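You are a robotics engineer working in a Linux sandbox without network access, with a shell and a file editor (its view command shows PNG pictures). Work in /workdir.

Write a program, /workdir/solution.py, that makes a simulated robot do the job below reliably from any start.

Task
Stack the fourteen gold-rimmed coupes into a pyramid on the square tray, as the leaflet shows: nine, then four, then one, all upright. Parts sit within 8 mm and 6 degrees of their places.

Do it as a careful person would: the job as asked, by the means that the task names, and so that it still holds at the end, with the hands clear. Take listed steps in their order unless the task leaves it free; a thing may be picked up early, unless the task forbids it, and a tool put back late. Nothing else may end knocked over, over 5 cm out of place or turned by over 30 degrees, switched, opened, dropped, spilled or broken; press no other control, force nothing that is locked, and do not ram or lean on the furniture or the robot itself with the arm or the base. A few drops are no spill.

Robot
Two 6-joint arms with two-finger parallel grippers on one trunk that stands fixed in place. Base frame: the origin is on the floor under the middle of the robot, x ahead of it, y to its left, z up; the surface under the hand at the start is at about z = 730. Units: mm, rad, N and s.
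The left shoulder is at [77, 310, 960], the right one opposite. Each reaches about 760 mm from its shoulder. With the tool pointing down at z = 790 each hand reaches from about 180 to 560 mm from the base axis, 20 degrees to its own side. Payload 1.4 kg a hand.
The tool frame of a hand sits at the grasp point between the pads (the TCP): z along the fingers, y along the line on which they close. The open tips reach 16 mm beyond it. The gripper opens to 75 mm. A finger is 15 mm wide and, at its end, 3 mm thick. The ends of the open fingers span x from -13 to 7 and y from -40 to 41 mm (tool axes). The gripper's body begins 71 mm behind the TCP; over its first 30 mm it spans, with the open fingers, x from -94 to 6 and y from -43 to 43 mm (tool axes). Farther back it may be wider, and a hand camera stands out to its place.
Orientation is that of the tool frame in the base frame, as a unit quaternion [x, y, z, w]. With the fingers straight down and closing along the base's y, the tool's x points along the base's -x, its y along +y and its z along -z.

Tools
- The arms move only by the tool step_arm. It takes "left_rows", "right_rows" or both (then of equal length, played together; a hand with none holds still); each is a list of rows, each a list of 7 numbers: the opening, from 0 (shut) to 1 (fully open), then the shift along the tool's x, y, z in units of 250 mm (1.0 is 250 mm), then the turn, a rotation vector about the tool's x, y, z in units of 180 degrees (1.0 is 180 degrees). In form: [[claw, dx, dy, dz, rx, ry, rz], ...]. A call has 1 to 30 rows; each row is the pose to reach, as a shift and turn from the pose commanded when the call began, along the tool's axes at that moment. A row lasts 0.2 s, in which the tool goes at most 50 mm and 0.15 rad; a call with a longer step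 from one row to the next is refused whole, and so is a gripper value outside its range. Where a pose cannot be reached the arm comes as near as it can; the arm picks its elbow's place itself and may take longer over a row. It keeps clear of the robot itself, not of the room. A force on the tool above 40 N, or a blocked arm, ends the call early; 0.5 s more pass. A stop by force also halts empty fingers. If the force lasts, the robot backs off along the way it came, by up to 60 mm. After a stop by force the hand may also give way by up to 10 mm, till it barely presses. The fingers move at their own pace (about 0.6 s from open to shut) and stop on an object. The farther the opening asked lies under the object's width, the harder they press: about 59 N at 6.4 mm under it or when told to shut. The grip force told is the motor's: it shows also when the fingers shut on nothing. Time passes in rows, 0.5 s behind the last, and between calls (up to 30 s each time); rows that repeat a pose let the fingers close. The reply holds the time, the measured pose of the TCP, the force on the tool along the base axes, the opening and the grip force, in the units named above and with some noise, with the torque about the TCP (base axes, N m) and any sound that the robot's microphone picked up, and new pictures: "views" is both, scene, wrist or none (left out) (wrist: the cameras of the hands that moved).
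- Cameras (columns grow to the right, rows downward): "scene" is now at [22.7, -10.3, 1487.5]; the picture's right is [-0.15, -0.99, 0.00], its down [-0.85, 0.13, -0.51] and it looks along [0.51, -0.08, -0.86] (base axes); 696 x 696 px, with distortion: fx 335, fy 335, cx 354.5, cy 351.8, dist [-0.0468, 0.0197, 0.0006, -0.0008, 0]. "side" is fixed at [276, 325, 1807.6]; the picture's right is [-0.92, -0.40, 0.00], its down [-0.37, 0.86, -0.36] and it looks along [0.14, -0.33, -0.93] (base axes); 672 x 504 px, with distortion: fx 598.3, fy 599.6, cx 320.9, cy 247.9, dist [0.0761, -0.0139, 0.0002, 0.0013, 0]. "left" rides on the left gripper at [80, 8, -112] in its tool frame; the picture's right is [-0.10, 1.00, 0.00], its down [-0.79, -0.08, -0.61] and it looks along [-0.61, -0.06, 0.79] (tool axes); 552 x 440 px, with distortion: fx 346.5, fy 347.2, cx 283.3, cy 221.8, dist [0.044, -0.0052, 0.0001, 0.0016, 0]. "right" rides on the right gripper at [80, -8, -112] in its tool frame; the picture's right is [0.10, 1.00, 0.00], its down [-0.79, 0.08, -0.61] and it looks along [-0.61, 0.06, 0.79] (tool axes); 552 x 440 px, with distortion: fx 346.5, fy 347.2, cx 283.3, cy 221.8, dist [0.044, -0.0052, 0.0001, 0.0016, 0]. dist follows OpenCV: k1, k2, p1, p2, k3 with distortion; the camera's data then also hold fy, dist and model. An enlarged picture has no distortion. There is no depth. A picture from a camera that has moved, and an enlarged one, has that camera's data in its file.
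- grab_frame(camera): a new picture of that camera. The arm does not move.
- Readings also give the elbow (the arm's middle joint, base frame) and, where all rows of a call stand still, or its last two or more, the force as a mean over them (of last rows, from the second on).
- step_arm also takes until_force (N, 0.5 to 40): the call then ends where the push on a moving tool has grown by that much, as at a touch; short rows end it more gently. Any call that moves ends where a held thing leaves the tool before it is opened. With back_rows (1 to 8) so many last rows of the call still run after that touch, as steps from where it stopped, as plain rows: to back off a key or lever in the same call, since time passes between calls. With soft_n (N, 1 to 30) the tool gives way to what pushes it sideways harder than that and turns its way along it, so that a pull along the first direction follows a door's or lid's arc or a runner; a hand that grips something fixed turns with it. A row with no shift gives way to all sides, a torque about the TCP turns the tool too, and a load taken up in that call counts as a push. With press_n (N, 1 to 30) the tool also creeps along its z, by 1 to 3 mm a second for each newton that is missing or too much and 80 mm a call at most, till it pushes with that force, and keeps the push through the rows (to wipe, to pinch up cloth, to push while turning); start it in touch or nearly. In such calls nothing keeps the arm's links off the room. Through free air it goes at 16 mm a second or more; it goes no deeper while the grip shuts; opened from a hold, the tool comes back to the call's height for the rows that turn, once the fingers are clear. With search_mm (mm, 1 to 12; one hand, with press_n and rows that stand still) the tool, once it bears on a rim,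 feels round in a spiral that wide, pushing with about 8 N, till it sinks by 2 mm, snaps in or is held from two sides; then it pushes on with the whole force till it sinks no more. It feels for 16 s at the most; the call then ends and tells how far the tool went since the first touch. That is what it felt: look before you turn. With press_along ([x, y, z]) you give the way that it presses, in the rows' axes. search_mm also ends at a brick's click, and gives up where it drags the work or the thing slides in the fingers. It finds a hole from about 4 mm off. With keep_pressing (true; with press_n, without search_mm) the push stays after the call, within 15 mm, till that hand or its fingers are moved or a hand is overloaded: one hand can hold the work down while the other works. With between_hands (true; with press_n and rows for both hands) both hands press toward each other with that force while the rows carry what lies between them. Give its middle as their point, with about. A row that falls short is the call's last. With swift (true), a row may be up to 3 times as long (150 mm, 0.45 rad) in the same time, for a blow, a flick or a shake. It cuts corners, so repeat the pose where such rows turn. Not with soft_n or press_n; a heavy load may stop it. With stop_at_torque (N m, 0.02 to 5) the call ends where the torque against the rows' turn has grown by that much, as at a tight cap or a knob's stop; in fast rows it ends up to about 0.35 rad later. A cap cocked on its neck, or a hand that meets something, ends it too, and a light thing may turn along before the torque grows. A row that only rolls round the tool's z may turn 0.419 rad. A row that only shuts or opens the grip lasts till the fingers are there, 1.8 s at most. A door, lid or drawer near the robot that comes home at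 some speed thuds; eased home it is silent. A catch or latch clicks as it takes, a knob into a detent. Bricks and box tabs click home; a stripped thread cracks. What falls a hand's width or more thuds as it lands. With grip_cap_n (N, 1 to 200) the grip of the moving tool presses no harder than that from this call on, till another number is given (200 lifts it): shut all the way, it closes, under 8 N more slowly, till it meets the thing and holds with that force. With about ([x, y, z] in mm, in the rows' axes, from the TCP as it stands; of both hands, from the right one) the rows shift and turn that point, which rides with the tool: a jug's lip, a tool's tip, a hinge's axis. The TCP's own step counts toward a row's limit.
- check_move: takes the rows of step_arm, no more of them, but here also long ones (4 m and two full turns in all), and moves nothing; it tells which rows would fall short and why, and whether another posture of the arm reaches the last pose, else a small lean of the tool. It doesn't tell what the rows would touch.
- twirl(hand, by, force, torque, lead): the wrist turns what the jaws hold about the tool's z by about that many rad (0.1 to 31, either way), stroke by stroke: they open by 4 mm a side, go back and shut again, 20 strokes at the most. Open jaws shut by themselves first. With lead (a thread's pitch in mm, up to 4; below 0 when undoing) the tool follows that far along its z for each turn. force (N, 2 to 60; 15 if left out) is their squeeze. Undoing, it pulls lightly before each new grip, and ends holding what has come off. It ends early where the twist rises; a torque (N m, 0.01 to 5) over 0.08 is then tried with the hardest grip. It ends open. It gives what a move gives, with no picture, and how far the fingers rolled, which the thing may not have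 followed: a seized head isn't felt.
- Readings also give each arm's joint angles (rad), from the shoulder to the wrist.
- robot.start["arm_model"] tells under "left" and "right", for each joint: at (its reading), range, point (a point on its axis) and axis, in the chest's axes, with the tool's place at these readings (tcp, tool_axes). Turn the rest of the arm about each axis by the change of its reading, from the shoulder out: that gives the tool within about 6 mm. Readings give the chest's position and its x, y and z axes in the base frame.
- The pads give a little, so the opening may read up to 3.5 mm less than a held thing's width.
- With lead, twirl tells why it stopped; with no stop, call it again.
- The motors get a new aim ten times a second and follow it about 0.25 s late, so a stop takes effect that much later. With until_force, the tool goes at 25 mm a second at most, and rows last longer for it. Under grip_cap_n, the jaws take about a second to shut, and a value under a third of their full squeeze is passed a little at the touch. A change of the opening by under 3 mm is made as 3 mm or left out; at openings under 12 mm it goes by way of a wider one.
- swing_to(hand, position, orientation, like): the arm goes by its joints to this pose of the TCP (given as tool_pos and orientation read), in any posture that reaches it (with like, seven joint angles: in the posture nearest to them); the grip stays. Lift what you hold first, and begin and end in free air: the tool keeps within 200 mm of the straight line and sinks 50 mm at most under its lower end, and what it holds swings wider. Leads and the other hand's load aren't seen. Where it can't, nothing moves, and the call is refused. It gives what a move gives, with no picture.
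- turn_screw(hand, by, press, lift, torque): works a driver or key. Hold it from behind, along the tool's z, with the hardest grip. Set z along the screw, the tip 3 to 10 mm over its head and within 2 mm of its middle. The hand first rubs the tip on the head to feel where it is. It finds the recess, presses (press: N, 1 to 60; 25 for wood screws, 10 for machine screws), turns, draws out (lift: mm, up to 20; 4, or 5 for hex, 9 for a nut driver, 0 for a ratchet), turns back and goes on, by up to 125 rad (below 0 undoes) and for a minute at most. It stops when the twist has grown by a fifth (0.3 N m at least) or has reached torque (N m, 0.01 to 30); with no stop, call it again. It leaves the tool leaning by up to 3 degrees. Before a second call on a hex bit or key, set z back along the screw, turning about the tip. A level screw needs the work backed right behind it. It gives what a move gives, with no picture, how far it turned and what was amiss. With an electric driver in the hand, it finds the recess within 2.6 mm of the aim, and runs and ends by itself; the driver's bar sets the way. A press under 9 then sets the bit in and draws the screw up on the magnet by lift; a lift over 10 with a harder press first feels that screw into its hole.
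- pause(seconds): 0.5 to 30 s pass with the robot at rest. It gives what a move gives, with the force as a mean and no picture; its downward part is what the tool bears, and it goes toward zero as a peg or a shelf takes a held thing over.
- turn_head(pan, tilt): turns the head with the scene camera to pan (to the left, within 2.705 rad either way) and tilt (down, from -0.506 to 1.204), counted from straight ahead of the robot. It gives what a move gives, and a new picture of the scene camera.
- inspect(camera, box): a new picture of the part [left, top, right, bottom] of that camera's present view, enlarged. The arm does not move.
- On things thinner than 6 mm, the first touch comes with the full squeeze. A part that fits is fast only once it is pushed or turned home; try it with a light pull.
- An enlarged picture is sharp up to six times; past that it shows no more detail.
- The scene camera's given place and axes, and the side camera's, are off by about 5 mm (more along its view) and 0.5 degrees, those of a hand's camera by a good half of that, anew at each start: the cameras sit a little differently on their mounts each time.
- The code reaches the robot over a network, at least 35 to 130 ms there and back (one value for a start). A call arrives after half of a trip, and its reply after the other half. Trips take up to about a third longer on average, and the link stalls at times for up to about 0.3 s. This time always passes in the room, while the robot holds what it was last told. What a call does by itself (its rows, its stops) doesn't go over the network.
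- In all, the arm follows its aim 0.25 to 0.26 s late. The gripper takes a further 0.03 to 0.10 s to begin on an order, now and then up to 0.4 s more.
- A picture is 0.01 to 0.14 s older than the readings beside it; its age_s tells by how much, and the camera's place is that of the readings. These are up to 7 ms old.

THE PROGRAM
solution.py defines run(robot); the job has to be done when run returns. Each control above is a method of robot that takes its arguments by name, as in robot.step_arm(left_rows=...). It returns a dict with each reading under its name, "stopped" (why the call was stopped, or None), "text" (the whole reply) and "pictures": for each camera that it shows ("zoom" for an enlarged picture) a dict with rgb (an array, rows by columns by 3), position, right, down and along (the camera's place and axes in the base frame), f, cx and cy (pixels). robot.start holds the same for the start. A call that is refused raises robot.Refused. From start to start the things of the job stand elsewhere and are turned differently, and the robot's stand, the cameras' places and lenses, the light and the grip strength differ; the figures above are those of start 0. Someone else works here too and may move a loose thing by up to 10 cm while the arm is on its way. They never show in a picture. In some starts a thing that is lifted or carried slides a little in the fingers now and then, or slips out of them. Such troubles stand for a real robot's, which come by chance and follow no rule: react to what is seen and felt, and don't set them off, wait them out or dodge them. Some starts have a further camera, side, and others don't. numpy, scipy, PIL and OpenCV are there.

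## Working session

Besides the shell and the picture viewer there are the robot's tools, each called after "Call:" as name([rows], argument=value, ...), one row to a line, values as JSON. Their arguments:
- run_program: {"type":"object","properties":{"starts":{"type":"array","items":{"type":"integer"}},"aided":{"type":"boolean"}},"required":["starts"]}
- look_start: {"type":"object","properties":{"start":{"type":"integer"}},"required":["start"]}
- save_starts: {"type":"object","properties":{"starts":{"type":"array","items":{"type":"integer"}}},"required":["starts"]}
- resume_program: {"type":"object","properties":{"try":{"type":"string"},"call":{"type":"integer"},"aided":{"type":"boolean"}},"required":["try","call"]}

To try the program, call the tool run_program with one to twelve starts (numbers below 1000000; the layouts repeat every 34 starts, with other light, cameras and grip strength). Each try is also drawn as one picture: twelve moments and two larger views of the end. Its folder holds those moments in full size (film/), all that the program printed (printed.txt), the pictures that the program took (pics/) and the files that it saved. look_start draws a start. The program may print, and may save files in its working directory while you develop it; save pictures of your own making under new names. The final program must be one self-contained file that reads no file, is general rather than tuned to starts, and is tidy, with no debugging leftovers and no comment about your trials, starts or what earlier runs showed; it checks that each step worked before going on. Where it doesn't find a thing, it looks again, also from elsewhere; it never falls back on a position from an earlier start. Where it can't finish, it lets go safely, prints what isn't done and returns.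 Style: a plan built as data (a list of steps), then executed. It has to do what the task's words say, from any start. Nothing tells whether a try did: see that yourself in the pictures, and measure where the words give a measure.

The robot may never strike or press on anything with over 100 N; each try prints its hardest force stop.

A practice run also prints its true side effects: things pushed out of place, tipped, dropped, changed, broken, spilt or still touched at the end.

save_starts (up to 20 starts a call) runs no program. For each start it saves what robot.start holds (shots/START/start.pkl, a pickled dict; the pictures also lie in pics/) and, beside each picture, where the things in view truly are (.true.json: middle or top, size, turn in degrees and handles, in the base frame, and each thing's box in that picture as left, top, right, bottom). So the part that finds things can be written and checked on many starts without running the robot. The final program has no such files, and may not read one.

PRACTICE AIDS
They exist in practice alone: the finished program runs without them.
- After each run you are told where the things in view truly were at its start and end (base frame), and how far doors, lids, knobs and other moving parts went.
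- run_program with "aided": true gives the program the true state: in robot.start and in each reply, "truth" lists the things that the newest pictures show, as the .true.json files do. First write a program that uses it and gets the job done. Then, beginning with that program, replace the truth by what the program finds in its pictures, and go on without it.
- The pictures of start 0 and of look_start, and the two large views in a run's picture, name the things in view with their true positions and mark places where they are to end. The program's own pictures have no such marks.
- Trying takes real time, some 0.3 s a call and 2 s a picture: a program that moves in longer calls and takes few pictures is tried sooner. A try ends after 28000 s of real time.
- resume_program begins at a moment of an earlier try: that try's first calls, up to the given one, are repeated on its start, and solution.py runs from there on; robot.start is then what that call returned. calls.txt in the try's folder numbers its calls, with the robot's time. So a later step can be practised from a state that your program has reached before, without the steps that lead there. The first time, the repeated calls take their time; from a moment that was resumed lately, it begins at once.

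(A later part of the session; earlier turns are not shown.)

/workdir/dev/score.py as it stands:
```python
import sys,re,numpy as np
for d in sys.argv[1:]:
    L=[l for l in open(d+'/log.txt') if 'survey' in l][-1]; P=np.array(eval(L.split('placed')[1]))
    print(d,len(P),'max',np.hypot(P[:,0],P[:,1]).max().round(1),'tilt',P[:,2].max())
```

Call:
run_program(starts=[34,35,36,37,38,39,40,41,42,43,44,45])

```text
start 34: the program ran to its end; ended at 833 s after 474 calls; force stops 0; side effects: none; picture: runs/024_start34/film.png
truly, at the start (base frame, mm): square drip tray middle [465.0, -46.0, 737.0], turned -88.0 degrees; gold-rimmed coupe middle [293.0, 128.0, 774.0], turned -92.0 degrees; gold-rimmed coupe middle [396.0, 140.0, 774.0], turned -91.0 degrees; gold-rimmed coupe middle [497.0, 139.0, 774.0], turned -96.0 degrees; gold-rimmed coupe middle [354.0, 275.0, 774.0], turned -94.0 degrees; gold-rimmed coupe middle [440.0, 227.0, 774.0], turned -81.0 degrees; gold-rimmed coupe middle [577.0, 242.0, 774.0], turned -106.0 degrees; gold-rimmed coupe middle [484.0, 340.0, 774.0], turned -73.0 degrees; gold-rimmed coupe middle [312.0, -219.0, 774.0], turned -93.0 degrees; gold-rimmed coupe middle [401.0, -242.0, 774.0], turned -86.0 degrees; gold-rimmed coupe middle [501.0, -244.0, 774.0], turned -60.0 degrees; gold-rimmed coupe middle [336.0, -338.0, 774.0], turned -114.0 degrees; gold-rimmed coupe middle [441.0, -345.0, 774.0], turned -119.0 degrees; gold-rimmed coupe middle [642.0, -258.0, 774.0], turned -98.0 degrees; gold-rimmed coupe middle [392.0, -483.0, 774.0], turned -105.0 degrees
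truly, at the end (base frame, mm): square drip tray middle [465.0, -46.0, 737.0], turned -88.0 degrees; gold-rimmed coupe middle [463.0, -45.0, 779.0], turned -69.0 degrees; gold-rimmed coupe middle [461.0, 22.0, 779.0], turned -109.0 degrees; gold-rimmed coupe middle [529.0, 24.0, 779.0], turned -130.0 degrees; gold-rimmed coupe middle [398.0, -48.0, 779.0], turned -112.0 degrees; gold-rimmed coupe middle [393.0, 21.0, 779.0], turned -114.0 degrees; gold-rimmed coupe middle [496.0, -10.0, 867.0], turned -135.0 degrees; gold-rimmed coupe middle [429.0, -13.0, 867.0], turned -98.0 degrees; gold-rimmed coupe middle [532.0, -43.0, 779.0], turned -104.0 degrees; gold-rimmed coupe middle [467.0, -115.0, 779.0], turned -61.0 degrees; gold-rimmed coupe middle [535.0, -111.0, 779.0], turned -60.0 degrees; gold-rimmed coupe middle [399.0, -119.0, 779.0], turned -59.0 degrees; gold-rimmed coupe middle [500.0, -79.0, 867.0], turned -49.0 degrees; gold-rimmed coupe middle [431.0, -82.0, 867.0], turned -58.0 degrees; gold-rimmed coupe middle [463.0, -48.0, 955.0], turned -45.0 degrees; red seal middle [395.0, -730.0, 752.0], turned -90.0 degrees
set a coupe: back row, right: the right arm stopped: stopped in row 5 (right hand): the held thing left the tool; the commanded pose is now the measured one
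set a coupe: middle row, right: the coupe slid in the fingers
set a coupe: middle row, right: the coupe slid in the fingers
The pyramid stands.
real 924 cpu 49

start 35: the program ran to its end; ended at 602 s after 331 calls; force stops 0; side effects: none; picture: runs/024_start35/film.png
truly, at the start (base frame, mm): square drip tray middle [436.0, -56.0, 737.0], turned -82.0 degrees; gold-rimmed coupe middle [320.0, 131.0, 774.0], turned -100.0 degrees; gold-rimmed coupe middle [448.0, 137.0, 774.0], turned -81.0 degrees; gold-rimmed coupe middle [550.0, 131.0, 774.0], turned -101.0 degrees; gold-rimmed coupe middle [318.0, 229.0, 774.0], turned -65.0 degrees; gold-rimmed coupe middle [417.0, 232.0, 774.0], turned -89.0 degrees; gold-rimmed coupe middle [520.0, 230.0, 774.0], turned -89.0 degrees; gold-rimmed coupe middle [489.0, 328.0, 774.0], turned -109.0 degrees; gold-rimmed coupe middle [332.0, -253.0, 774.0], turned -99.0 degrees; gold-rimmed coupe middle [443.0, -256.0, 774.0], turned -99.0 degrees; gold-rimmed coupe middle [533.0, -262.0, 774.0], turned -88.0 degrees; gold-rimmed coupe middle [295.0, -386.0, 774.0], turned -76.0 degrees; gold-rimmed coupe middle [448.0, -353.0, 774.0], turned -115.0 degrees; gold-rimmed coupe middle [542.0, -371.0, 774.0], turned -101.0 degrees; gold-rimmed coupe middle [491.0, -495.0, 774.0], turned -94.0 degrees; red seal middle [395.0, -730.0, 752.0], turned -90.0 degrees
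truly, at the end (base frame, mm): square drip tray middle [436.0, -56.0, 737.0], turned -82.0 degrees; gold-rimmed coupe middle [437.0, -56.0, 779.0], turned -83.0 degrees; gold-rimmed coupe middle [493.0, 21.0, 779.0], turned -116.0 degrees; gold-rimmed coupe middle [359.0, 2.0, 779.0], turned -112.0 degrees; gold-rimmed coupe middle [426.0, 10.0, 779.0], turned -80.0 degrees; gold-rimmed coupe middle [370.0, -65.0, 779.0], turned -98.0 degrees; gold-rimmed coupe middle [464.0, -17.0, 867.0], turned -118.0 degrees; gold-rimmed coupe middle [398.0, -27.0, 867.0], turned -130.0 degrees; gold-rimmed coupe middle [502.0, -45.0, 779.0], turned -78.0 degrees; gold-rimmed coupe middle [444.0, -125.0, 779.0], turned -54.0 degrees; gold-rimmed coupe middle [376.0, -132.0, 779.0], turned -44.0 degrees; gold-rimmed coupe middle [512.0, -112.0, 779.0], turned 42.0 degrees; gold-rimmed coupe middle [474.0, -85.0, 867.0], turned -37.0 degrees; gold-rimmed coupe middle [408.0, -95.0, 867.0], turned -40.0 degrees; gold-rimmed coupe middle [436.0, -56.0, 955.0], turned -36.0 degrees; red seal middle [395.0, -730.0, 752.0], turned -90.0 degrees
The pyramid stands.
real 698 cpu 29

start 36: the program ran to its end; ended at 620 s after 345 calls; force stops 0; side effects: none; picture: runs/024_start36/film.png
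truly, at the start (base frame, mm): square drip tray middle [380.0, -24.0, 737.0], turned -98.0 degrees; gold-rimmed coupe middle [260.0, 159.0, 774.0], turned -94.0 degrees; gold-rimmed coupe middle [404.0, 190.0, 774.0], turned -88.0 degrees; gold-rimmed coupe middle [501.0, 181.0, 774.0], turned -86.0 degrees; gold-rimmed coupe middle [300.0, 316.0, 774.0], turned -97.0 degrees; gold-rimmed coupe middle [395.0, 278.0, 774.0], turned -95.0 degrees; gold-rimmed coupe middle [502.0, 295.0, 774.0], turned -54.0 degrees; gold-rimmed coupe middle [463.0, 398.0, 774.0], turned -87.0 degrees; gold-rimmed coupe middle [280.0, -215.0, 774.0], turned -80.0 degrees; gold-rimmed coupe middle [387.0, -208.0, 774.0], turned -89.0 degrees; gold-rimmed coupe middle [474.0, -219.0, 774.0], turned -90.0 degrees; gold-rimmed coupe middle [294.0, -335.0, 774.0], turned -88.0 degrees; gold-rimmed coupe middle [376.0, -304.0, 774.0], turned -95.0 degrees; gold-rimmed coupe middle [491.0, -318.0, 774.0], turned -120.0 degrees; gold-rimmed coupe middle [431.0, -424.0, 774.0], turned -99.0 degrees; leaflet middle [712.0, -59.0, 863.0], turned -107.0 degrees
truly, at the end (base frame, mm): square drip tray middle [380.0, -24.0, 737.0], turned -98.0 degrees; gold-rimmed coupe middle [455.0, 33.0, 779.0], turned -102.0 degrees; gold-rimmed coupe middle [390.0, 44.0, 779.0], turned -147.0 degrees; gold-rimmed coupe middle [322.0, 51.0, 779.0], turned -123.0 degrees; gold-rimmed coupe middle [379.0, -26.0, 779.0], turned -173.0 degrees; gold-rimmed coupe middle [316.0, -16.0, 779.0], turned -127.0 degrees; gold-rimmed coupe middle [418.0, 4.0, 867.0], turned -93.0 degrees; gold-rimmed coupe middle [351.0, 14.0, 867.0], turned -136.0 degrees; gold-rimmed coupe middle [449.0, -31.0, 779.0], turned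 -103.0 degrees; gold-rimmed coupe middle [371.0, -93.0, 779.0], turned -50.0 degrees; gold-rimmed coupe middle [408.0, -62.0, 867.0], turned -46.0 degrees; gold-rimmed coupe middle [437.0, -101.0, 779.0], turned -86.0 degrees; gold-rimmed coupe middle [305.0, -83.0, 779.0], turned -60.0 degrees; gold-rimmed coupe middle [341.0, -53.0, 867.0], turned -80.0 degrees; gold-rimmed coupe middle [380.0, -24.0, 955.0], turned -41.0 degrees; riser tube middle [470.0, -640.0, 825.0], turned -90.0 degrees
The pyramid stands.
real 709 cpu 32

start 37: the program ran to its end; ended at 635 s after 336 calls; force stops 0; side effects: none; picture: runs/024_start37/film.png
truly, at the start (base frame, mm): square drip tray middle [432.0, -71.0, 737.0], turned -100.0 degrees; gold-rimmed coupe middle [314.0, 122.0, 774.0], turned -72.0 degrees; gold-rimmed coupe middle [455.0, 127.0, 774.0], turned -87.0 degrees; gold-rimmed coupe middle [546.0, 121.0, 774.0], turned -90.0 degrees; gold-rimmed coupe middle [311.0, 226.0, 774.0], turned -71.0 degrees; gold-rimmed coupe middle [445.0, 219.0, 774.0], turned -100.0 degrees; gold-rimmed coupe middle [537.0, 244.0, 774.0], turned -99.0 degrees; gold-rimmed coupe middle [389.0, 339.0, 774.0], turned -87.0 degrees; gold-rimmed coupe middle [343.0, -262.0, 774.0], turned -88.0 degrees; gold-rimmed coupe middle [448.0, -265.0, 774.0], turned -88.0 degrees; gold-rimmed coupe middle [533.0, -262.0, 774.0], turned -85.0 degrees; gold-rimmed coupe middle [313.0, -347.0, 774.0], turned -84.0 degrees; gold-rimmed coupe middle [401.0, -354.0, 774.0], turned -99.0 degrees; gold-rimmed coupe middle [625.0, -305.0, 774.0], turned -110.0 degrees; gold-rimmed coupe middle [367.0, -450.0, 774.0], turned -92.0 degrees; riser tube middle [519.0,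 -690.0, 825.0], turned -90.0 degrees
truly, at the end (base frame, mm): square drip tray middle [432.0, -71.0, 737.0], turned -100.0 degrees; gold-rimmed coupe middle [444.0, -3.0, 779.0], turned -94.0 degrees; gold-rimmed coupe middle [511.0, -16.0, 779.0], turned -120.0 degrees; gold-rimmed coupe middle [378.0, 10.0, 779.0], turned -125.0 degrees; gold-rimmed coupe middle [431.0, -70.0, 779.0], turned -73.0 degrees; gold-rimmed coupe middle [365.0, -58.0, 779.0], turned -124.0 degrees; gold-rimmed coupe middle [471.0, -44.0, 867.0], turned -136.0 degrees; gold-rimmed coupe middle [405.0, -32.0, 867.0], turned -130.0 degrees; gold-rimmed coupe middle [499.0, -83.0, 779.0], turned -91.0 degrees; gold-rimmed coupe middle [417.0, -138.0, 779.0], turned -59.0 degrees; gold-rimmed coupe middle [459.0, -110.0, 867.0], turned -38.0 degrees; gold-rimmed coupe middle [485.0, -149.0, 779.0], turned 1.0 degrees; gold-rimmed coupe middle [353.0, -125.0, 779.0], turned -58.0 degrees; gold-rimmed coupe middle [432.0, -71.0, 955.0], turned -77.0 degrees; gold-rimmed coupe middle [394.0, -99.0, 867.0], turned -34.0 degrees; red seal middle [395.0, -730.0, 752.0], turned -90.0 degrees
The pyramid stands.
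real 717 cpu 30

start 38: the program ran to its end; ended at 604 s after 337 calls; force stops 0; side effects: none; picture: runs/024_start38/film.png
truly, at the start (base frame, mm): square drip tray middle [461.0, -51.0, 737.0], turned -96.0 degrees; gold-rimmed coupe middle [322.0, 129.0, 774.0], turned -91.0 degrees; gold-rimmed coupe middle [438.0, 136.0, 774.0], turned -96.0 degrees; gold-rimmed coupe middle [553.0, 129.0, 774.0], turned -95.0 degrees; gold-rimmed coupe middle [335.0, 245.0, 774.0], turned -80.0 degrees; gold-rimmed coupe middle [443.0, 223.0, 774.0], turned -99.0 degrees; gold-rimmed coupe middle [568.0, 247.0, 774.0], turned -75.0 degrees; gold-rimmed coupe middle [504.0, 342.0, 774.0], turned -87.0 degrees; gold-rimmed coupe middle [339.0, -242.0, 774.0], turned -91.0 degrees; gold-rimmed coupe middle [425.0, -263.0, 774.0], turned -94.0 degrees; gold-rimmed coupe middle [528.0, -244.0, 774.0], turned -103.0 degrees; gold-rimmed coupe middle [298.0, -341.0, 774.0], turned -120.0 degrees; gold-rimmed coupe middle [395.0, -345.0, 774.0], turned -87.0 degrees; gold-rimmed coupe middle [544.0, -361.0, 774.0], turned -77.0 degrees; gold-rimmed coupe middle [344.0, -442.0, 774.0], turned -96.0 degrees
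truly, at the end (base frame, mm): square drip tray middle [461.0, -51.0, 737.0], turned -96.0 degrees; gold-rimmed coupe middle [469.0, 16.0, 779.0], turned -111.0 degrees; gold-rimmed coupe middle [534.0, 6.0, 779.0], turned -156.0 degrees; gold-rimmed coupe middle [400.0, 26.0, 779.0], turned -126.0 degrees; gold-rimmed coupe middle [460.0, -51.0, 779.0], turned -101.0 degrees; gold-rimmed coupe middle [394.0, -43.0, 779.0], turned -121.0 degrees; gold-rimmed coupe middle [497.0, -22.0, 867.0], turned -105.0 degrees; gold-rimmed coupe middle [431.0, -15.0, 867.0], turned -127.0 degrees; gold-rimmed coupe middle [527.0, -59.0, 779.0], turned -76.0 degrees; gold-rimmed coupe middle [451.0, -121.0, 779.0], turned -97.0 degrees; gold-rimmed coupe middle [386.0, -113.0, 779.0], turned -71.0 degrees; gold-rimmed coupe middle [520.0, -127.0, 779.0], turned -21.0 degrees; gold-rimmed coupe middle [421.0, -80.0, 867.0], turned -39.0 degrees; gold-rimmed coupe middle [491.0, -88.0, 867.0], turned -11.0 degrees; gold-rimmed coupe middle [461.0, -52.0, 955.0], turned -39.0 degrees; red seal middle [395.0, -730.0, 752.0], turned -90.0 degrees
The pyramid stands.
real 683 cpu 29

start 39: the program ran to its end; ended at 645 s after 354 calls; force stops 0; side effects: none; picture: runs/024_start39/film.png
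truly, at the start (base frame, mm): square drip tray middle [470.0, -67.0, 737.0], turned -84.0 degrees; gold-rimmed coupe middle [324.0, 135.0, 774.0], turned -93.0 degrees; gold-rimmed coupe middle [409.0, 140.0, 774.0], turned -95.0 degrees; gold-rimmed coupe middle [537.0, 129.0, 774.0], turned -74.0 degrees; gold-rimmed coupe middle [314.0, 264.0, 774.0], turned -100.0 degrees; gold-rimmed coupe middle [451.0, 234.0, 774.0], turned -87.0 degrees; gold-rimmed coupe middle [542.0, 257.0, 774.0], turned -107.0 degrees; gold-rimmed coupe middle [448.0, 319.0, 774.0], turned -84.0 degrees; gold-rimmed coupe middle [306.0, -247.0, 774.0], turned -100.0 degrees; gold-rimmed coupe middle [407.0, -253.0, 774.0], turned -79.0 degrees; gold-rimmed coupe middle [552.0, -259.0, 774.0], turned -80.0 degrees; gold-rimmed coupe middle [329.0, -358.0, 774.0], turned -79.0 degrees; gold-rimmed coupe middle [422.0, -364.0, 774.0], turned -95.0 degrees; gold-rimmed coupe middle [559.0, -352.0, 774.0], turned -100.0 degrees; gold-rimmed coupe middle [450.0, -451.0, 774.0], turned -95.0 degrees
truly, at the end (base frame, mm): square drip tray middle [470.0, -67.0, 737.0], turned -84.0 degrees; gold-rimmed coupe middle [402.0, -73.0, 779.0], turned -84.0 degrees; gold-rimmed coupe middle [471.0, -68.0, 779.0], turned -81.0 degrees; gold-rimmed coupe middle [530.0, 5.0, 779.0], turned -113.0 degrees; gold-rimmed coupe middle [464.0, 0.0, 779.0], turned -105.0 degrees; gold-rimmed coupe middle [395.0, -6.0, 779.0], turned -131.0 degrees; gold-rimmed coupe middle [500.0, -30.0, 867.0], turned -139.0 degrees; gold-rimmed coupe middle [433.0, -38.0, 867.0], turned -108.0 degrees; gold-rimmed coupe middle [538.0, -61.0, 779.0], turned -109.0 degrees; gold-rimmed coupe middle [477.0, -135.0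, 779.0], turned -35.0 degrees; gold-rimmed coupe middle [545.0, -128.0, 779.0], turned -16.0 degrees; gold-rimmed coupe middle [409.0, -143.0, 779.0], turned -16.0 degrees; gold-rimmed coupe middle [440.0, -103.0, 867.0], turned -34.0 degrees; gold-rimmed coupe middle [508.0, -98.0, 867.0], turned -28.0 degrees; gold-rimmed coupe middle [470.0, -68.0, 955.0], turned -45.0 degrees; red seal middle [395.0, -730.0, 752.0], turned -90.0 degrees
set a coupe: middle row, middle: the coupe is not where it was
The pyramid stands.
real 735 cpu 33

start 40: the program ran to its end; ended at 626 s after 350 calls; force stops 0; side effects: none; picture: runs/024_start40/film.png
truly, at the start (base frame, mm): square drip tray middle [447.0, -61.0, 737.0], turned -98.0 degrees; gold-rimmed coupe middle [353.0, 127.0, 774.0], turned -89.0 degrees; gold-rimmed coupe middle [435.0, 125.0, 774.0], turned -90.0 degrees; gold-rimmed coupe middle [551.0, 134.0, 774.0], turned -85.0 degrees; gold-rimmed coupe middle [336.0, 254.0, 774.0], turned -103.0 degrees; gold-rimmed coupe middle [432.0, 225.0, 774.0], turned -99.0 degrees; gold-rimmed coupe middle [587.0, 224.0, 774.0], turned -90.0 degrees; gold-rimmed coupe middle [461.0, 319.0, 774.0], turned -113.0 degrees; gold-rimmed coupe middle [337.0, -259.0, 774.0], turned -90.0 degrees; gold-rimmed coupe middle [450.0, -260.0, 774.0], turned -105.0 degrees; gold-rimmed coupe middle [542.0, -249.0, 774.0], turned -82.0 degrees; gold-rimmed coupe middle [318.0, -352.0, 774.0], turned -77.0 degrees; gold-rimmed coupe middle [417.0, -363.0, 774.0], turned -89.0 degrees; gold-rimmed coupe middle [550.0, -362.0, 774.0], turned -90.0 degrees; gold-rimmed coupe middle [357.0, -458.0, 774.0], turned -88.0 degrees; leaflet middle [725.0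, -131.0, 863.0], turned -84.0 degrees
truly, at the end (base frame, mm): square drip tray middle [447.0, -61.0, 737.0], turned -98.0 degrees; gold-rimmed coupe middle [446.0, -60.0, 779.0], turned -96.0 degrees; gold-rimmed coupe middle [523.0, -4.0, 779.0], turned -132.0 degrees; gold-rimmed coupe middle [389.0, 16.0, 779.0], turned -119.0 degrees; gold-rimmed coupe middle [458.0, 7.0, 779.0], turned -149.0 degrees; gold-rimmed coupe middle [380.0, -51.0, 779.0], turned -119.0 degrees; gold-rimmed coupe middle [485.0, -32.0, 867.0], turned -120.0 degrees; gold-rimmed coupe middle [417.0, -22.0, 867.0], turned -153.0 degrees; gold-rimmed coupe middle [515.0, -71.0, 779.0], turned -54.0 degrees; gold-rimmed coupe middle [438.0, -128.0, 779.0], turned -75.0 degrees; gold-rimmed coupe middle [371.0, -119.0, 779.0], turned -52.0 degrees; gold-rimmed coupe middle [504.0, -138.0, 779.0], turned 9.0 degrees; gold-rimmed coupe middle [475.0, -97.0, 867.0], turned -21.0 degrees; gold-rimmed coupe middle [408.0, -90.0, 867.0], turned -45.0 degrees; gold-rimmed coupe middle [447.0, -61.0, 955.0], turned -28.0 degrees; red seal middle [395.0, -730.0, 752.0], turned -90.0 degrees
The pyramid stands.
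real 741 cpu 28

start 41: the program ran to its end; ended at 649 s after 352 calls; force stops 0; side effects: none; picture: runs/024_start41/film.png
truly, at the start (base frame, mm): square drip tray middle [491.0, -64.0, 737.0], turned -84.0 degrees; gold-rimmed coupe middle [382.0, 127.0, 774.0], turned -56.0 degrees; gold-rimmed coupe middle [474.0, 120.0, 774.0], turned -88.0 degrees; gold-rimmed coupe middle [560.0, 124.0, 774.0], turned -99.0 degrees; gold-rimmed coupe middle [360.0, 255.0, 774.0], turned -105.0 degrees; gold-rimmed coupe middle [484.0, 231.0, 774.0], turned -94.0 degrees; gold-rimmed coupe middle [628.0, 225.0, 774.0], turned -101.0 degrees; gold-rimmed coupe middle [554.0, 338.0, 774.0], turned -93.0 degrees; gold-rimmed coupe middle [382.0, -258.0, 774.0], turned -113.0 degrees; gold-rimmed coupe middle [480.0, -262.0, 774.0], turned -107.0 degrees; gold-rimmed coupe middle [596.0, -247.0, 774.0], turned -101.0 degrees; gold-rimmed coupe middle [349.0, -385.0, 774.0], turned -65.0 degrees; gold-rimmed coupe middle [484.0, -356.0, 774.0], turned -91.0 degrees; gold-rimmed coupe middle [589.0, -391.0, 774.0], turned -62.0 degrees; gold-rimmed coupe middle [440.0, -483.0, 774.0], turned -72.0 degrees; leaflet middle [764.0, -182.0, 863.0], turned -88.0 degrees
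truly, at the end (base frame, mm): square drip tray middle [491.0, -64.0, 737.0], turned -84.0 degrees; gold-rimmed coupe middle [483.0, 4.0, 779.0], turned -66.0 degrees; gold-rimmed coupe middle [492.0, -65.0, 779.0], turned -94.0 degrees; gold-rimmed coupe middle [550.0, 11.0, 779.0], turned -133.0 degrees; gold-rimmed coupe middle [424.0, -71.0, 779.0], turned -122.0 degrees; gold-rimmed coupe middle [416.0, -4.0, 779.0], turned -125.0 degrees; gold-rimmed coupe middle [521.0, -27.0, 867.0], turned -130.0 degrees; gold-rimmed coupe middle [452.0, -33.0, 867.0], turned -120.0 degrees; gold-rimmed coupe middle [499.0, -129.0, 779.0], turned -71.0 degrees; gold-rimmed coupe middle [558.0, -57.0, 779.0], turned -84.0 degrees; gold-rimmed coupe middle [565.0, -124.0, 779.0], turned -38.0 degrees; gold-rimmed coupe middle [430.0, -138.0, 779.0], turned 2.0 degrees; gold-rimmed coupe middle [528.0, -94.0, 867.0], turned -21.0 degrees; gold-rimmed coupe middle [460.0, -103.0, 867.0], turned -2.0 degrees; gold-rimmed coupe middle [490.0, -64.0, 955.0], turned -18.0 degrees; red seal middle [445.0, -730.0, 752.0], turned -90.0 degrees
set a coupe: back row, middle: the coupe is not where it was
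The pyramid stands.
real 736 cpu 28

start 42: the program ran to its end; ended at 655 s after 365 calls; force stops 0; side effects: none; picture: runs/024_start42/film.png
truly, at the start (base frame, mm): square drip tray middle [443.0, -81.0, 737.0], turned -85.0 degrees; gold-rimmed coupe middle [306.0, 131.0, 774.0], turned -120.0 degrees; gold-rimmed coupe middle [450.0, 135.0, 774.0], turned -98.0 degrees; gold-rimmed coupe middle [542.0, 120.0, 774.0], turned -93.0 degrees; gold-rimmed coupe middle [341.0, 229.0, 774.0], turned -87.0 degrees; gold-rimmed coupe middle [437.0, 235.0, 774.0], turned -89.0 degrees; gold-rimmed coupe middle [532.0, 252.0, 774.0], turned -60.0 degrees; gold-rimmed coupe middle [480.0, 345.0, 774.0], turned -88.0 degrees; gold-rimmed coupe middle [312.0, -265.0, 774.0], turned -90.0 degrees; gold-rimmed coupe middle [450.0, -270.0, 774.0], turned -92.0 degrees; gold-rimmed coupe middle [579.0, -264.0, 774.0], turned -73.0 degrees; gold-rimmed coupe middle [307.0, -370.0, 774.0], turned -106.0 degrees; gold-rimmed coupe middle [402.0, -353.0, 774.0], turned -91.0 degrees; gold-rimmed coupe middle [501.0, -356.0, 774.0], turned -85.0 degrees; gold-rimmed coupe middle [560.0, -482.0, 774.0], turned -78.0 degrees
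truly, at the end (base frame, mm): square drip tray middle [443.0, -81.0, 737.0], turned -85.0 degrees; gold-rimmed coupe middle [442.0, -82.0, 779.0], turned -107.0 degrees; gold-rimmed coupe middle [503.0, -8.0, 779.0], turned -134.0 degrees; gold-rimmed coupe middle [369.0, -16.0, 779.0], turned -113.0 degrees; gold-rimmed coupe middle [436.0, -12.0, 779.0], turned -113.0 degrees; gold-rimmed coupe middle [375.0, -86.0, 779.0], turned -103.0 degrees; gold-rimmed coupe middle [474.0, -44.0, 867.0], turned -94.0 degrees; gold-rimmed coupe middle [405.0, -50.0, 867.0], turned -119.0 degrees; gold-rimmed coupe middle [511.0, -74.0, 779.0], turned -92.0 degrees; gold-rimmed coupe middle [446.0, -150.0, 779.0], turned -54.0 degrees; gold-rimmed coupe middle [479.0, -114.0, 867.0], turned -10.0 degrees; gold-rimmed coupe middle [514.0, -143.0, 779.0], turned -7.0 degrees; gold-rimmed coupe middle [380.0, -154.0, 779.0], turned -35.0 degrees; gold-rimmed coupe middle [413.0, -116.0, 867.0], turned -29.0 degrees; gold-rimmed coupe middle [443.0, -81.0, 955.0], turned -27.0 degrees; red seal middle [395.0, -730.0, 752.0], turned -90.0 degrees
set a coupe: middle row, middle: the coupe is not where it was
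The pyramid stands.
real 752 cpu 31

start 43: the program ran to its end; ended at 625 s after 343 calls; force stops 0; side effects: none; picture: runs/024_start43/film.png
truly, at the start (base frame, mm): square drip tray middle [426.0, -67.0, 737.0], turned -82.0 degrees; gold-rimmed coupe middle [347.0, 122.0, 774.0], turned -104.0 degrees; gold-rimmed coupe middle [441.0, 136.0, 774.0], turned -85.0 degrees; gold-rimmed coupe middle [583.0, 132.0, 774.0], turned -95.0 degrees; gold-rimmed coupe middle [344.0, 243.0, 774.0], turned -85.0 degrees; gold-rimmed coupe middle [454.0, 225.0, 774.0], turned -96.0 degrees; gold-rimmed coupe middle [554.0, 248.0, 774.0], turned -58.0 degrees; gold-rimmed coupe middle [459.0, 340.0, 774.0], turned -82.0 degrees; gold-rimmed coupe middle [296.0, -247.0, 774.0], turned -88.0 degrees; gold-rimmed coupe middle [411.0, -259.0, 774.0], turned -101.0 degrees; gold-rimmed coupe middle [536.0, -253.0, 774.0], turned -85.0 degrees; gold-rimmed coupe middle [299.0, -338.0, 774.0], turned -104.0 degrees; gold-rimmed coupe middle [422.0, -355.0, 774.0], turned -99.0 degrees; gold-rimmed coupe middle [510.0, -362.0, 774.0], turned -90.0 degrees; gold-rimmed coupe middle [563.0, -469.0, 774.0], turned -75.0 degrees; red seal middle [395.0, -730.0, 752.0], turned -90.0 degrees
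truly, at the end (base frame, mm): square drip tray middle [426.0, -67.0, 737.0], turned -82.0 degrees; gold-rimmed coupe middle [426.0, -67.0, 779.0], turned -90.0 degrees; gold-rimmed coupe middle [484.0, 8.0, 779.0], turned -136.0 degrees; gold-rimmed coupe middle [350.0, -8.0, 779.0], turned -116.0 degrees; gold-rimmed coupe middle [418.0, -2.0, 779.0], turned -111.0 degrees; gold-rimmed coupe middle [360.0, -76.0, 779.0], turned -105.0 degrees; gold-rimmed coupe middle [454.0, -27.0, 867.0], turned -92.0 degrees; gold-rimmed coupe middle [386.0, -38.0, 867.0], turned -105.0 degrees; gold-rimmed coupe middle [491.0, -59.0, 779.0], turned -106.0 degrees; gold-rimmed coupe middle [434.0, -134.0, 779.0], turned -53.0 degrees; gold-rimmed coupe middle [368.0, -145.0, 779.0], turned -40.0 degrees; gold-rimmed coupe middle [502.0, -125.0, 779.0], turned 9.0 degrees; gold-rimmed coupe middle [396.0, -106.0, 867.0], turned -28.0 degrees; gold-rimmed coupe middle [463.0, -95.0, 867.0], turned -11.0 degrees; gold-rimmed coupe middle [426.0, -67.0, 955.0], turned -22.0 degrees; red seal middle [395.0, -730.0, 752.0], turned -90.0 degrees
set a coupe: front row, right: the coupe is not where it was
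The pyramid stands.
real 725 cpu 31

start 44: the program ran to its end; ended at 618 s after 333 calls; force stops 0; side effects: none; picture: runs/024_start44/film.png
truly, at the start (base frame, mm): square drip tray middle [446.0, -77.0, 737.0], turned -94.0 degrees; gold-rimmed coupe middle [289.0, 125.0, 774.0], turned -95.0 degrees; gold-rimmed coupe middle [409.0, 125.0, 774.0], turned -93.0 degrees; gold-rimmed coupe middle [613.0, 132.0, 774.0], turned -67.0 degrees; gold-rimmed coupe middle [314.0, 220.0, 774.0], turned -107.0 degrees; gold-rimmed coupe middle [429.0, 216.0, 774.0], turned -100.0 degrees; gold-rimmed coupe middle [521.0, 151.0, 774.0], turned -80.0 degrees; gold-rimmed coupe middle [560.0, 328.0, 774.0], turned -106.0 degrees; gold-rimmed coupe middle [337.0, -258.0, 774.0], turned -88.0 degrees; gold-rimmed coupe middle [448.0, -268.0, 774.0], turned -93.0 degrees; gold-rimmed coupe middle [573.0, -262.0, 774.0], turned -86.0 degrees; gold-rimmed coupe middle [289.0, -343.0, 774.0], turned -95.0 degrees; gold-rimmed coupe middle [449.0, -361.0, 774.0], turned -78.0 degrees; gold-rimmed coupe middle [545.0, -349.0, 774.0], turned -75.0 degrees; gold-rimmed coupe middle [426.0, -460.0, 774.0], turned -64.0 degrees
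truly, at the end (base frame, mm): square drip tray middle [446.0, -77.0, 737.0], turned -94.0 degrees; gold-rimmed coupe middle [518.0, -14.0, 779.0], turned -108.0 degrees; gold-rimmed coupe middle [451.0, -7.0, 779.0], turned -125.0 degrees; gold-rimmed coupe middle [482.0, -46.0, 867.0], turned -89.0 degrees; gold-rimmed coupe middle [448.0, -77.0, 779.0], turned -109.0 degrees; gold-rimmed coupe middle [382.0, -4.0, 779.0], turned -136.0 degrees; gold-rimmed coupe middle [379.0, -72.0, 779.0], turned -93.0 degrees; gold-rimmed coupe middle [414.0, -42.0, 867.0], turned -141.0 degrees; gold-rimmed coupe middle [514.0, -81.0, 779.0], turned -117.0 degrees; gold-rimmed coupe middle [444.0, -144.0, 779.0], turned -54.0 degrees; gold-rimmed coupe middle [478.0, -114.0, 867.0], turned -7.0 degrees; gold-rimmed coupe middle [510.0, -150.0, 779.0], turned 13.0 degrees; gold-rimmed coupe middle [375.0, -140.0, 779.0], turned -27.0 degrees; gold-rimmed coupe middle [411.0, -109.0, 867.0], turned -29.0 degrees; gold-rimmed coupe middle [446.0, -77.0, 955.0], turned -13.0 degrees; red seal middle [395.0, -730.0, 752.0], turned -90.0 degrees
The pyramid stands.
real 720 cpu 28

start 45: the program ran to its end; ended at 650 s after 351 calls; force stops 0; side effects: none; picture: runs/024_start45/film.png
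truly, at the start (base frame, mm): square drip tray middle [394.0, -12.0, 737.0], turned -85.0 degrees; gold-rimmed coupe middle [280.0, 165.0, 774.0], turned -95.0 degrees; gold-rimmed coupe middle [374.0, 165.0, 774.0], turned -86.0 degrees; gold-rimmed coupe middle [461.0, 182.0, 774.0], turned -104.0 degrees; gold-rimmed coupe middle [262.0, 265.0, 774.0], turned -95.0 degrees; gold-rimmed coupe middle [368.0, 271.0, 774.0], turned -100.0 degrees; gold-rimmed coupe middle [468.0, 273.0, 774.0], turned -94.0 degrees; gold-rimmed coupe middle [474.0, 374.0, 774.0], turned -105.0 degrees; gold-rimmed coupe middle [277.0, -211.0, 774.0], turned -77.0 degrees; gold-rimmed coupe middle [370.0, -209.0, 774.0], turned -100.0 degrees; gold-rimmed coupe middle [470.0, -207.0, 774.0], turned -87.0 degrees; gold-rimmed coupe middle [271.0, -333.0, 774.0], turned -74.0 degrees; gold-rimmed coupe middle [358.0, -314.0, 774.0], turned -92.0 degrees; gold-rimmed coupe middle [527.0, -327.0, 774.0], turned -79.0 degrees; gold-rimmed coupe middle [419.0, -403.0, 774.0], turned -111.0 degrees; leaflet middle [709.0, -15.0, 863.0], turned -106.0 degrees
truly, at the end (base frame, mm): square drip tray middle [394.0, -12.0, 737.0], turned -85.0 degrees; gold-rimmed coupe middle [456.0, 61.0, 779.0], turned -96.0 degrees; gold-rimmed coupe middle [385.0, 58.0, 779.0], turned -109.0 degrees; gold-rimmed coupe middle [327.0, -18.0, 779.0], turned -123.0 degrees; gold-rimmed coupe middle [394.0, -12.0, 779.0], turned -56.0 degrees; gold-rimmed coupe middle [319.0, 51.0, 779.0], turned -133.0 degrees; gold-rimmed coupe middle [424.0, 25.0, 867.0], turned -127.0 degrees; gold-rimmed coupe middle [356.0, 19.0, 867.0], turned -137.0 degrees; gold-rimmed coupe middle [462.0, -7.0, 779.0],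 turned -91.0 degrees; gold-rimmed coupe middle [397.0, -81.0, 779.0], turned -62.0 degrees; gold-rimmed coupe middle [430.0, -42.0, 867.0], turned -32.0 degrees; gold-rimmed coupe middle [467.0, -74.0, 779.0], turned -60.0 degrees; gold-rimmed coupe middle [333.0, -89.0, 779.0], turned -57.0 degrees; gold-rimmed coupe middle [394.0, -13.0, 955.0], turned -34.0 degrees; gold-rimmed coupe middle [362.0, -49.0, 867.0], turned -46.0 degrees; riser tube middle [470.0, -640.0, 825.0], turned -90.0 degrees
set a coupe: front row, right: the coupe is not where it was
The pyramid stands.
real 746 cpu 32
```

```bash
cd /workdir && cp dev/src.py dev/src_v6.py; python3 dev/score.py runs/024*; python3 dev/rel2.py runs/024* | head -7; grep -v "locate\|held [01]\|view_tray\| rim \|check_move\| pick \| lower " runs/024_start34/log.txt | sed -n '/CHOSE back row, right/,/CHOSE front row, middle/p' | grep -v NOLOC | cut -c1-170 | head -70
```

```text
runs/024_start34 14 max 4.6 tilt 0.6
runs/024_start35 14 max 4.4 tilt 0.7
runs/024_start36 14 max 4.1 tilt 1.1
runs/024_start37 14 max 3.7 tilt 0.8
runs/024_start38 14 max 4.9 tilt 0.7
runs/024_start39 14 max 4.1 tilt 0.7
runs/024_start40 14 max 3.2 tilt 0.9
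runs/024_start41 14 max 2.7 tilt 0.9
runs/024_start42 14 max 4.2 tilt 0.5
runs/024_start43 14 max 3.6 tilt 0.9
runs/024_start44 14 max 4.1 tilt 0.7
runs/024_start45 14 max 4.7 tilt 0.7
169 [ 6.5 27.  20.7  0.1 -0.   0.3 -0.4  0.1 -1.7  0.1  0.2  2. ] [ 4.   2.7 22.5  0.9  0.7  0.7  0.7  0.5  1.5  1.3  1.9  1.1]
024_start38[206 [ 7.  30.   3.3  0.1 -0.3  0.  -2.8  1.6 -1.1  1.3  1.1  4.9]
024_start44[208 [ 7.  30.   2.7  0.2 -1.4  0.2 -2.2  1.3 -2.4  1.8  0.8  4. ]
024_start34[319 [ 7.  30.   3.1 -1.3  0.7 -0.2 -2.4  0.7 -9.  -3.2  1.9  6. ]
024_start38[140 [ 4.  30.   4.3  2.2  0.5  1.7 -2.2  0.7 -0.3  0.4  1.7  2.4]
024_start42[221 [ 7.  30.   3.1  0.1  0.5 -0.4 -1.9  1.1 -0.7  1.2  1.1  4.2]
024_start39[272 [ 9.  30.  57.2  0.6 -1.   0.7 -1.4  1.4 -1.7  2.6 -4.1  1.6]
[77 131s] CHOSE back row, right right [ 500.47 -241.    813.38] [25.    7.63 63.96] 24.47 13.93 [[500.0, -241.0, 841.0], [511.0, -199.0, 841.0], [532.0, -114.0, 841.0]] 0
[83 145s]   width 60.1
[84 147s]   carry [-4.53  0.02 -6.9 ] 1.59 held [-8.15 -0.29 -8.15] 60.1
[85 149s] TEXT step_arm ['stopped in row 5 (right hand): the held thing left the tool; the commanded pose is now the measured one']
[85 149s] TROUBLE deliver the right arm stopped: stopped in row 5 (right hand): the held thing left the tool; the commanded pose is now the measured one 48.2
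[98 157s] fallen? [ 509.82 -175.58  757.83] 80.38 [(0.89, 0.78), (0.36, 0.17)]
[98 157s] survey loose 11 fallen 1 placed [(1.2, 0.5, 0.3, 0.89), (1.1, 1.6, 0.4, 0.85)]
[98 157s] TROUBLE set a coupe: back row, right the right arm stopped: stopped in row 5 (right hand): the held thing left the tool; the commanded pose is now the measured 
[99 157s] CHOSE back row, right right [ 400.48 -239.75  813.38] [25.   10.04 63.96] 24.47 13.92 [[400.0, -240.0, 841.0], [420.0, -201.0, 841.0], [448.0, -145.0, 841.0], [
[102 157s] TURNING right [ 1.    0.   -0.07] [ 509.82 -175.58  757.83] 80.38 [ 518.8  -224.34  757.88] 99.37
[107 175s]   width 60.9
[108 177s]   carry [-2.74 -0.56 -8.74] 86.31 held [-15.45  -0.35   2.57] 60.9
[109 179s]   carry [-3.57  3.53  2.79] 85.89 held [-15.45  -0.35   2.57] 60.9
[131 204s] fallen? [ 514.62 -226.99  757.43] 96.55 [(0.89, 1.0), (0.48, 0.25)]
[131 204s] survey loose 11 fallen 1 placed [(1.2, 0.5, 0.3, 0.89), (1.1, 1.6, 0.4, 0.85)]
[132 204s] CHOSE back row, right right [ 400.48 -239.74  813.38] [25.   10.04 63.96] 24.47 13.92 [[400.0, -240.0, 841.0], [438.0, -201.0, 841.0], [446.0, -192.0, 841.0], 
[133 204s] RIGHTING right [ 0.89  0.   -0.45] [ 514.62 -226.99  757.43] 96.55 [ 518.8  -224.33  813.38] 84.37
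[139 224s]   width 59.6
[140 227s]   carry [-1.84 -0.04 -6.91] 87.0 held [-15.7    0.06  -2.72] 59.6
[141 231s]   carry [-0.81  0.19  6.8 ] 1.36 held [-15.48   0.17  -3.1 ] 59.6
[155 255s] survey loose 12 fallen 0 placed [(1.2, 0.5, 0.3, 0.86), (1.1, 1.6, 0.4, 0.85)]
[156 255s] CHOSE back row, right right [ 518.92 -224.97  813.38] [25.    9.29 63.96] 31.77 13.93 [[519.0, -225.0, 841.0], [532.0, -114.0, 841.0]] 0.85
[161 268s]   width 60.3
[162 269s]   carry [-4.61 -1.29 -8.07] 1.31 held [-11.33  -0.24 -10.63] 60.3
[163 272s]   carry [-1.28 -4.82  6.94] 0.72 held [-11.34  -0.18 -10.54] 60.3
[174 289s] survey loose 11 fallen 0 placed [(1.2, 0.6, 0.3, 0.88), (1.1, 1.6, 0.3, 0.86), (1.2, -1.2, 0.3, 0.86)]
[175 289s] CHOSE middle row, middle left [291.8  129.48 813.38] [ 25.   -45.36 -22.45] 26.93 15.67 [[292.0, 129.0, 841.0], [313.0, 108.0, 841.0], [458.0, -42.0, 841.0]] 0
[180 303s]   width 58.9
[181 305s]   carry [-4.81  1.25 -1.98] 0.78 held [-10.65   0.06  -8.77] 58.9
[182 307s]   carry [-4.77 -1.3   1.89] 0.86 held [-10.72  -0.1   -8.34] 58.9
[183 310s]   carry [-3.58  1.61  0.14] 0.26 held [-10.93  -0.03  -8.38] 58.9
[194 328s] survey loose 10 fallen 0 placed [(1.2, 0.6, 0.3, 0.89), (1.1, 1.6, 0.4, 0.85), (1.2, -1.2, 0.2, 0.86), (-1.4, 1.5, 0.0, 0.97)]
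[195 328s] CHOSE middle row, left left [394.57 141.57 813.38] [ 30.   -25.35 -43.62] 20.79 3.4 [[395.0, 142.0, 841.0], [412.0, 109.0, 841.0], [457.0, 27.0, 841.0]] 0.85
[200 341s]   width 60.3
[201 343s]   carry [-4.67 -0.48 -5.11] 0.66 held [-11.46  -0.08  -8.46] 60.3
[202 345s]   carry [-3.87 -0.54  3.93] 0.71 held [-12.21   0.16  -7.7 ] 60.3
[203 347s]   carry [-4.23 -0.56  1.49] 1.39 held [-12.91  -0.21  -7.5 ] 60.3
[214 364s] survey loose 9 fallen 0 placed [(1.2, 0.6, 0.3, 0.88), (1.1, 1.6, 0.3, 0.88), (1.2, -1.2, 0.2, 0.85), (-1.5, 1.5, 0.0, 0.96), (-0.8, 2.8, 0.1, 0.93)]
[215 364s] CHOSE middle row, right right [ 400.47 -239.71  813.38] [30.   10.05 45.84] 21.63 3.72 [[400.0, -240.0, 841.0], [420.0, -202.0, 841.0], [463.0, -116.0, 841.0]]
[224 382s]   width 60.3
[225 384s] SLID 0.9 [-9.1  -0.36 -9.18] [ 3.55 -0.2   9.  ] [ 0.36 -0.78 -0.22]
[225 384s]   carry [ -5.92  -0.44 -26.21] 0.45 held [ 3.55 -0.2   9.  ] 59.8
[225 384s] TROUBLE deliver the coupe slid in the fingers 59.8
[226 386s]   carry [-4.31 -0.32 -1.94] 0.5 held [ 3.31 -0.23  9.44] 59.8
[237 402s] survey loose 9 fallen 0 placed [(1.2, 0.6, 0.4, 0.89), (1.0, 1.6, 0.4, 0.86), (1.2, -1.2, 0.2, 0.85), (-1.5, 1.5, 0.0, 0.97), (-0.8, 2.8, 0.1, 0.94)]
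[237 402s] TROUBLE set a coupe: middle row, right the coupe slid in the fingers
[238 402s] CHOSE middle row, right right [ 400.88 -239.58  813.38] [30.   10.05 45.84] 21.84 3.72 [[401.0, -240.0, 841.0], [420.0, -202.0, 841.0], [463.0, -116.0, 841.0]]
[243 415s]   width 59.4
[244 417s] SLID 0.9 [-7.95 -0.16 -6.98] [ 3.04 -0.2   9.88] [ 0.13 -0.54 -0.08]
[244 417s]   carry [ -6.    -1.19 -25.45] 0.43 held [ 3.04 -0.2   9.88] 59.2
[244 417s] TROUBLE deliver the coupe slid in the fingers 59.2
[245 419s] TEXT step_arm ['stopped in row 4 (right hand): the held thing left the tool; the commanded pose is now the measured one']
[251 427s] survey loose 9 fallen 0 placed [(1.2, 0.6, 0.3, 0.89), (1.1, 1.6, 0.4, 0.88), (1.2, -1.2, 0.3, 0.86), (-1.5, 1.5, 0.0, 0.96), (-0.8, 2.8, 0.1, 0.96)]
[251 427s] TROUBLE set a coupe: middle row, right the coupe slid in the fingers
[252 427s] CHOSE middle row, right right [ 399.98 -239.14  813.38] [30.   10.15 45.84] 21.63 3.72 [[400.0, -239.0, 841.0], [419.0, -201.0, 841.0], [463.0, -116.0, 841.0]]
[257 440s]   width 58.9
[258 442s]   carry [-2.09 -0.84 -6.01] 0.66 held [-11.96  -0.08  -8.45] 58.9
[259 444s]   carry [-2.82 -3.42  3.88] 0.33 held [-11.75  -0.07  -8.71] 58.9
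[260 446s]   carry [-1.19 -2.38 -0.54] 0.43 held [-11.89  -0.06  -8.41] 58.9
[273 464s] survey loose 8 fallen 0 placed [(1.2, 0.5, 0.4, 0.89), (1.1, 1.5, 0.4, 0.88), (1.2, -1.2, 0.2, 0.85), (-1.5, 1.5, 0.0, 0.97), (-0.8, 2.8, 0.1, 0.96), (-0.7, -2
[274 464s] CHOSE front row, middle left [352.38 276.44 813.38] [ 25.    -4.61 -21.89] 36.5 14.53 [[352.0, 276.0, 841.0], [372.0, 112.0, 841.0], [391.0, -45.0, 841.0]] 0.8
```

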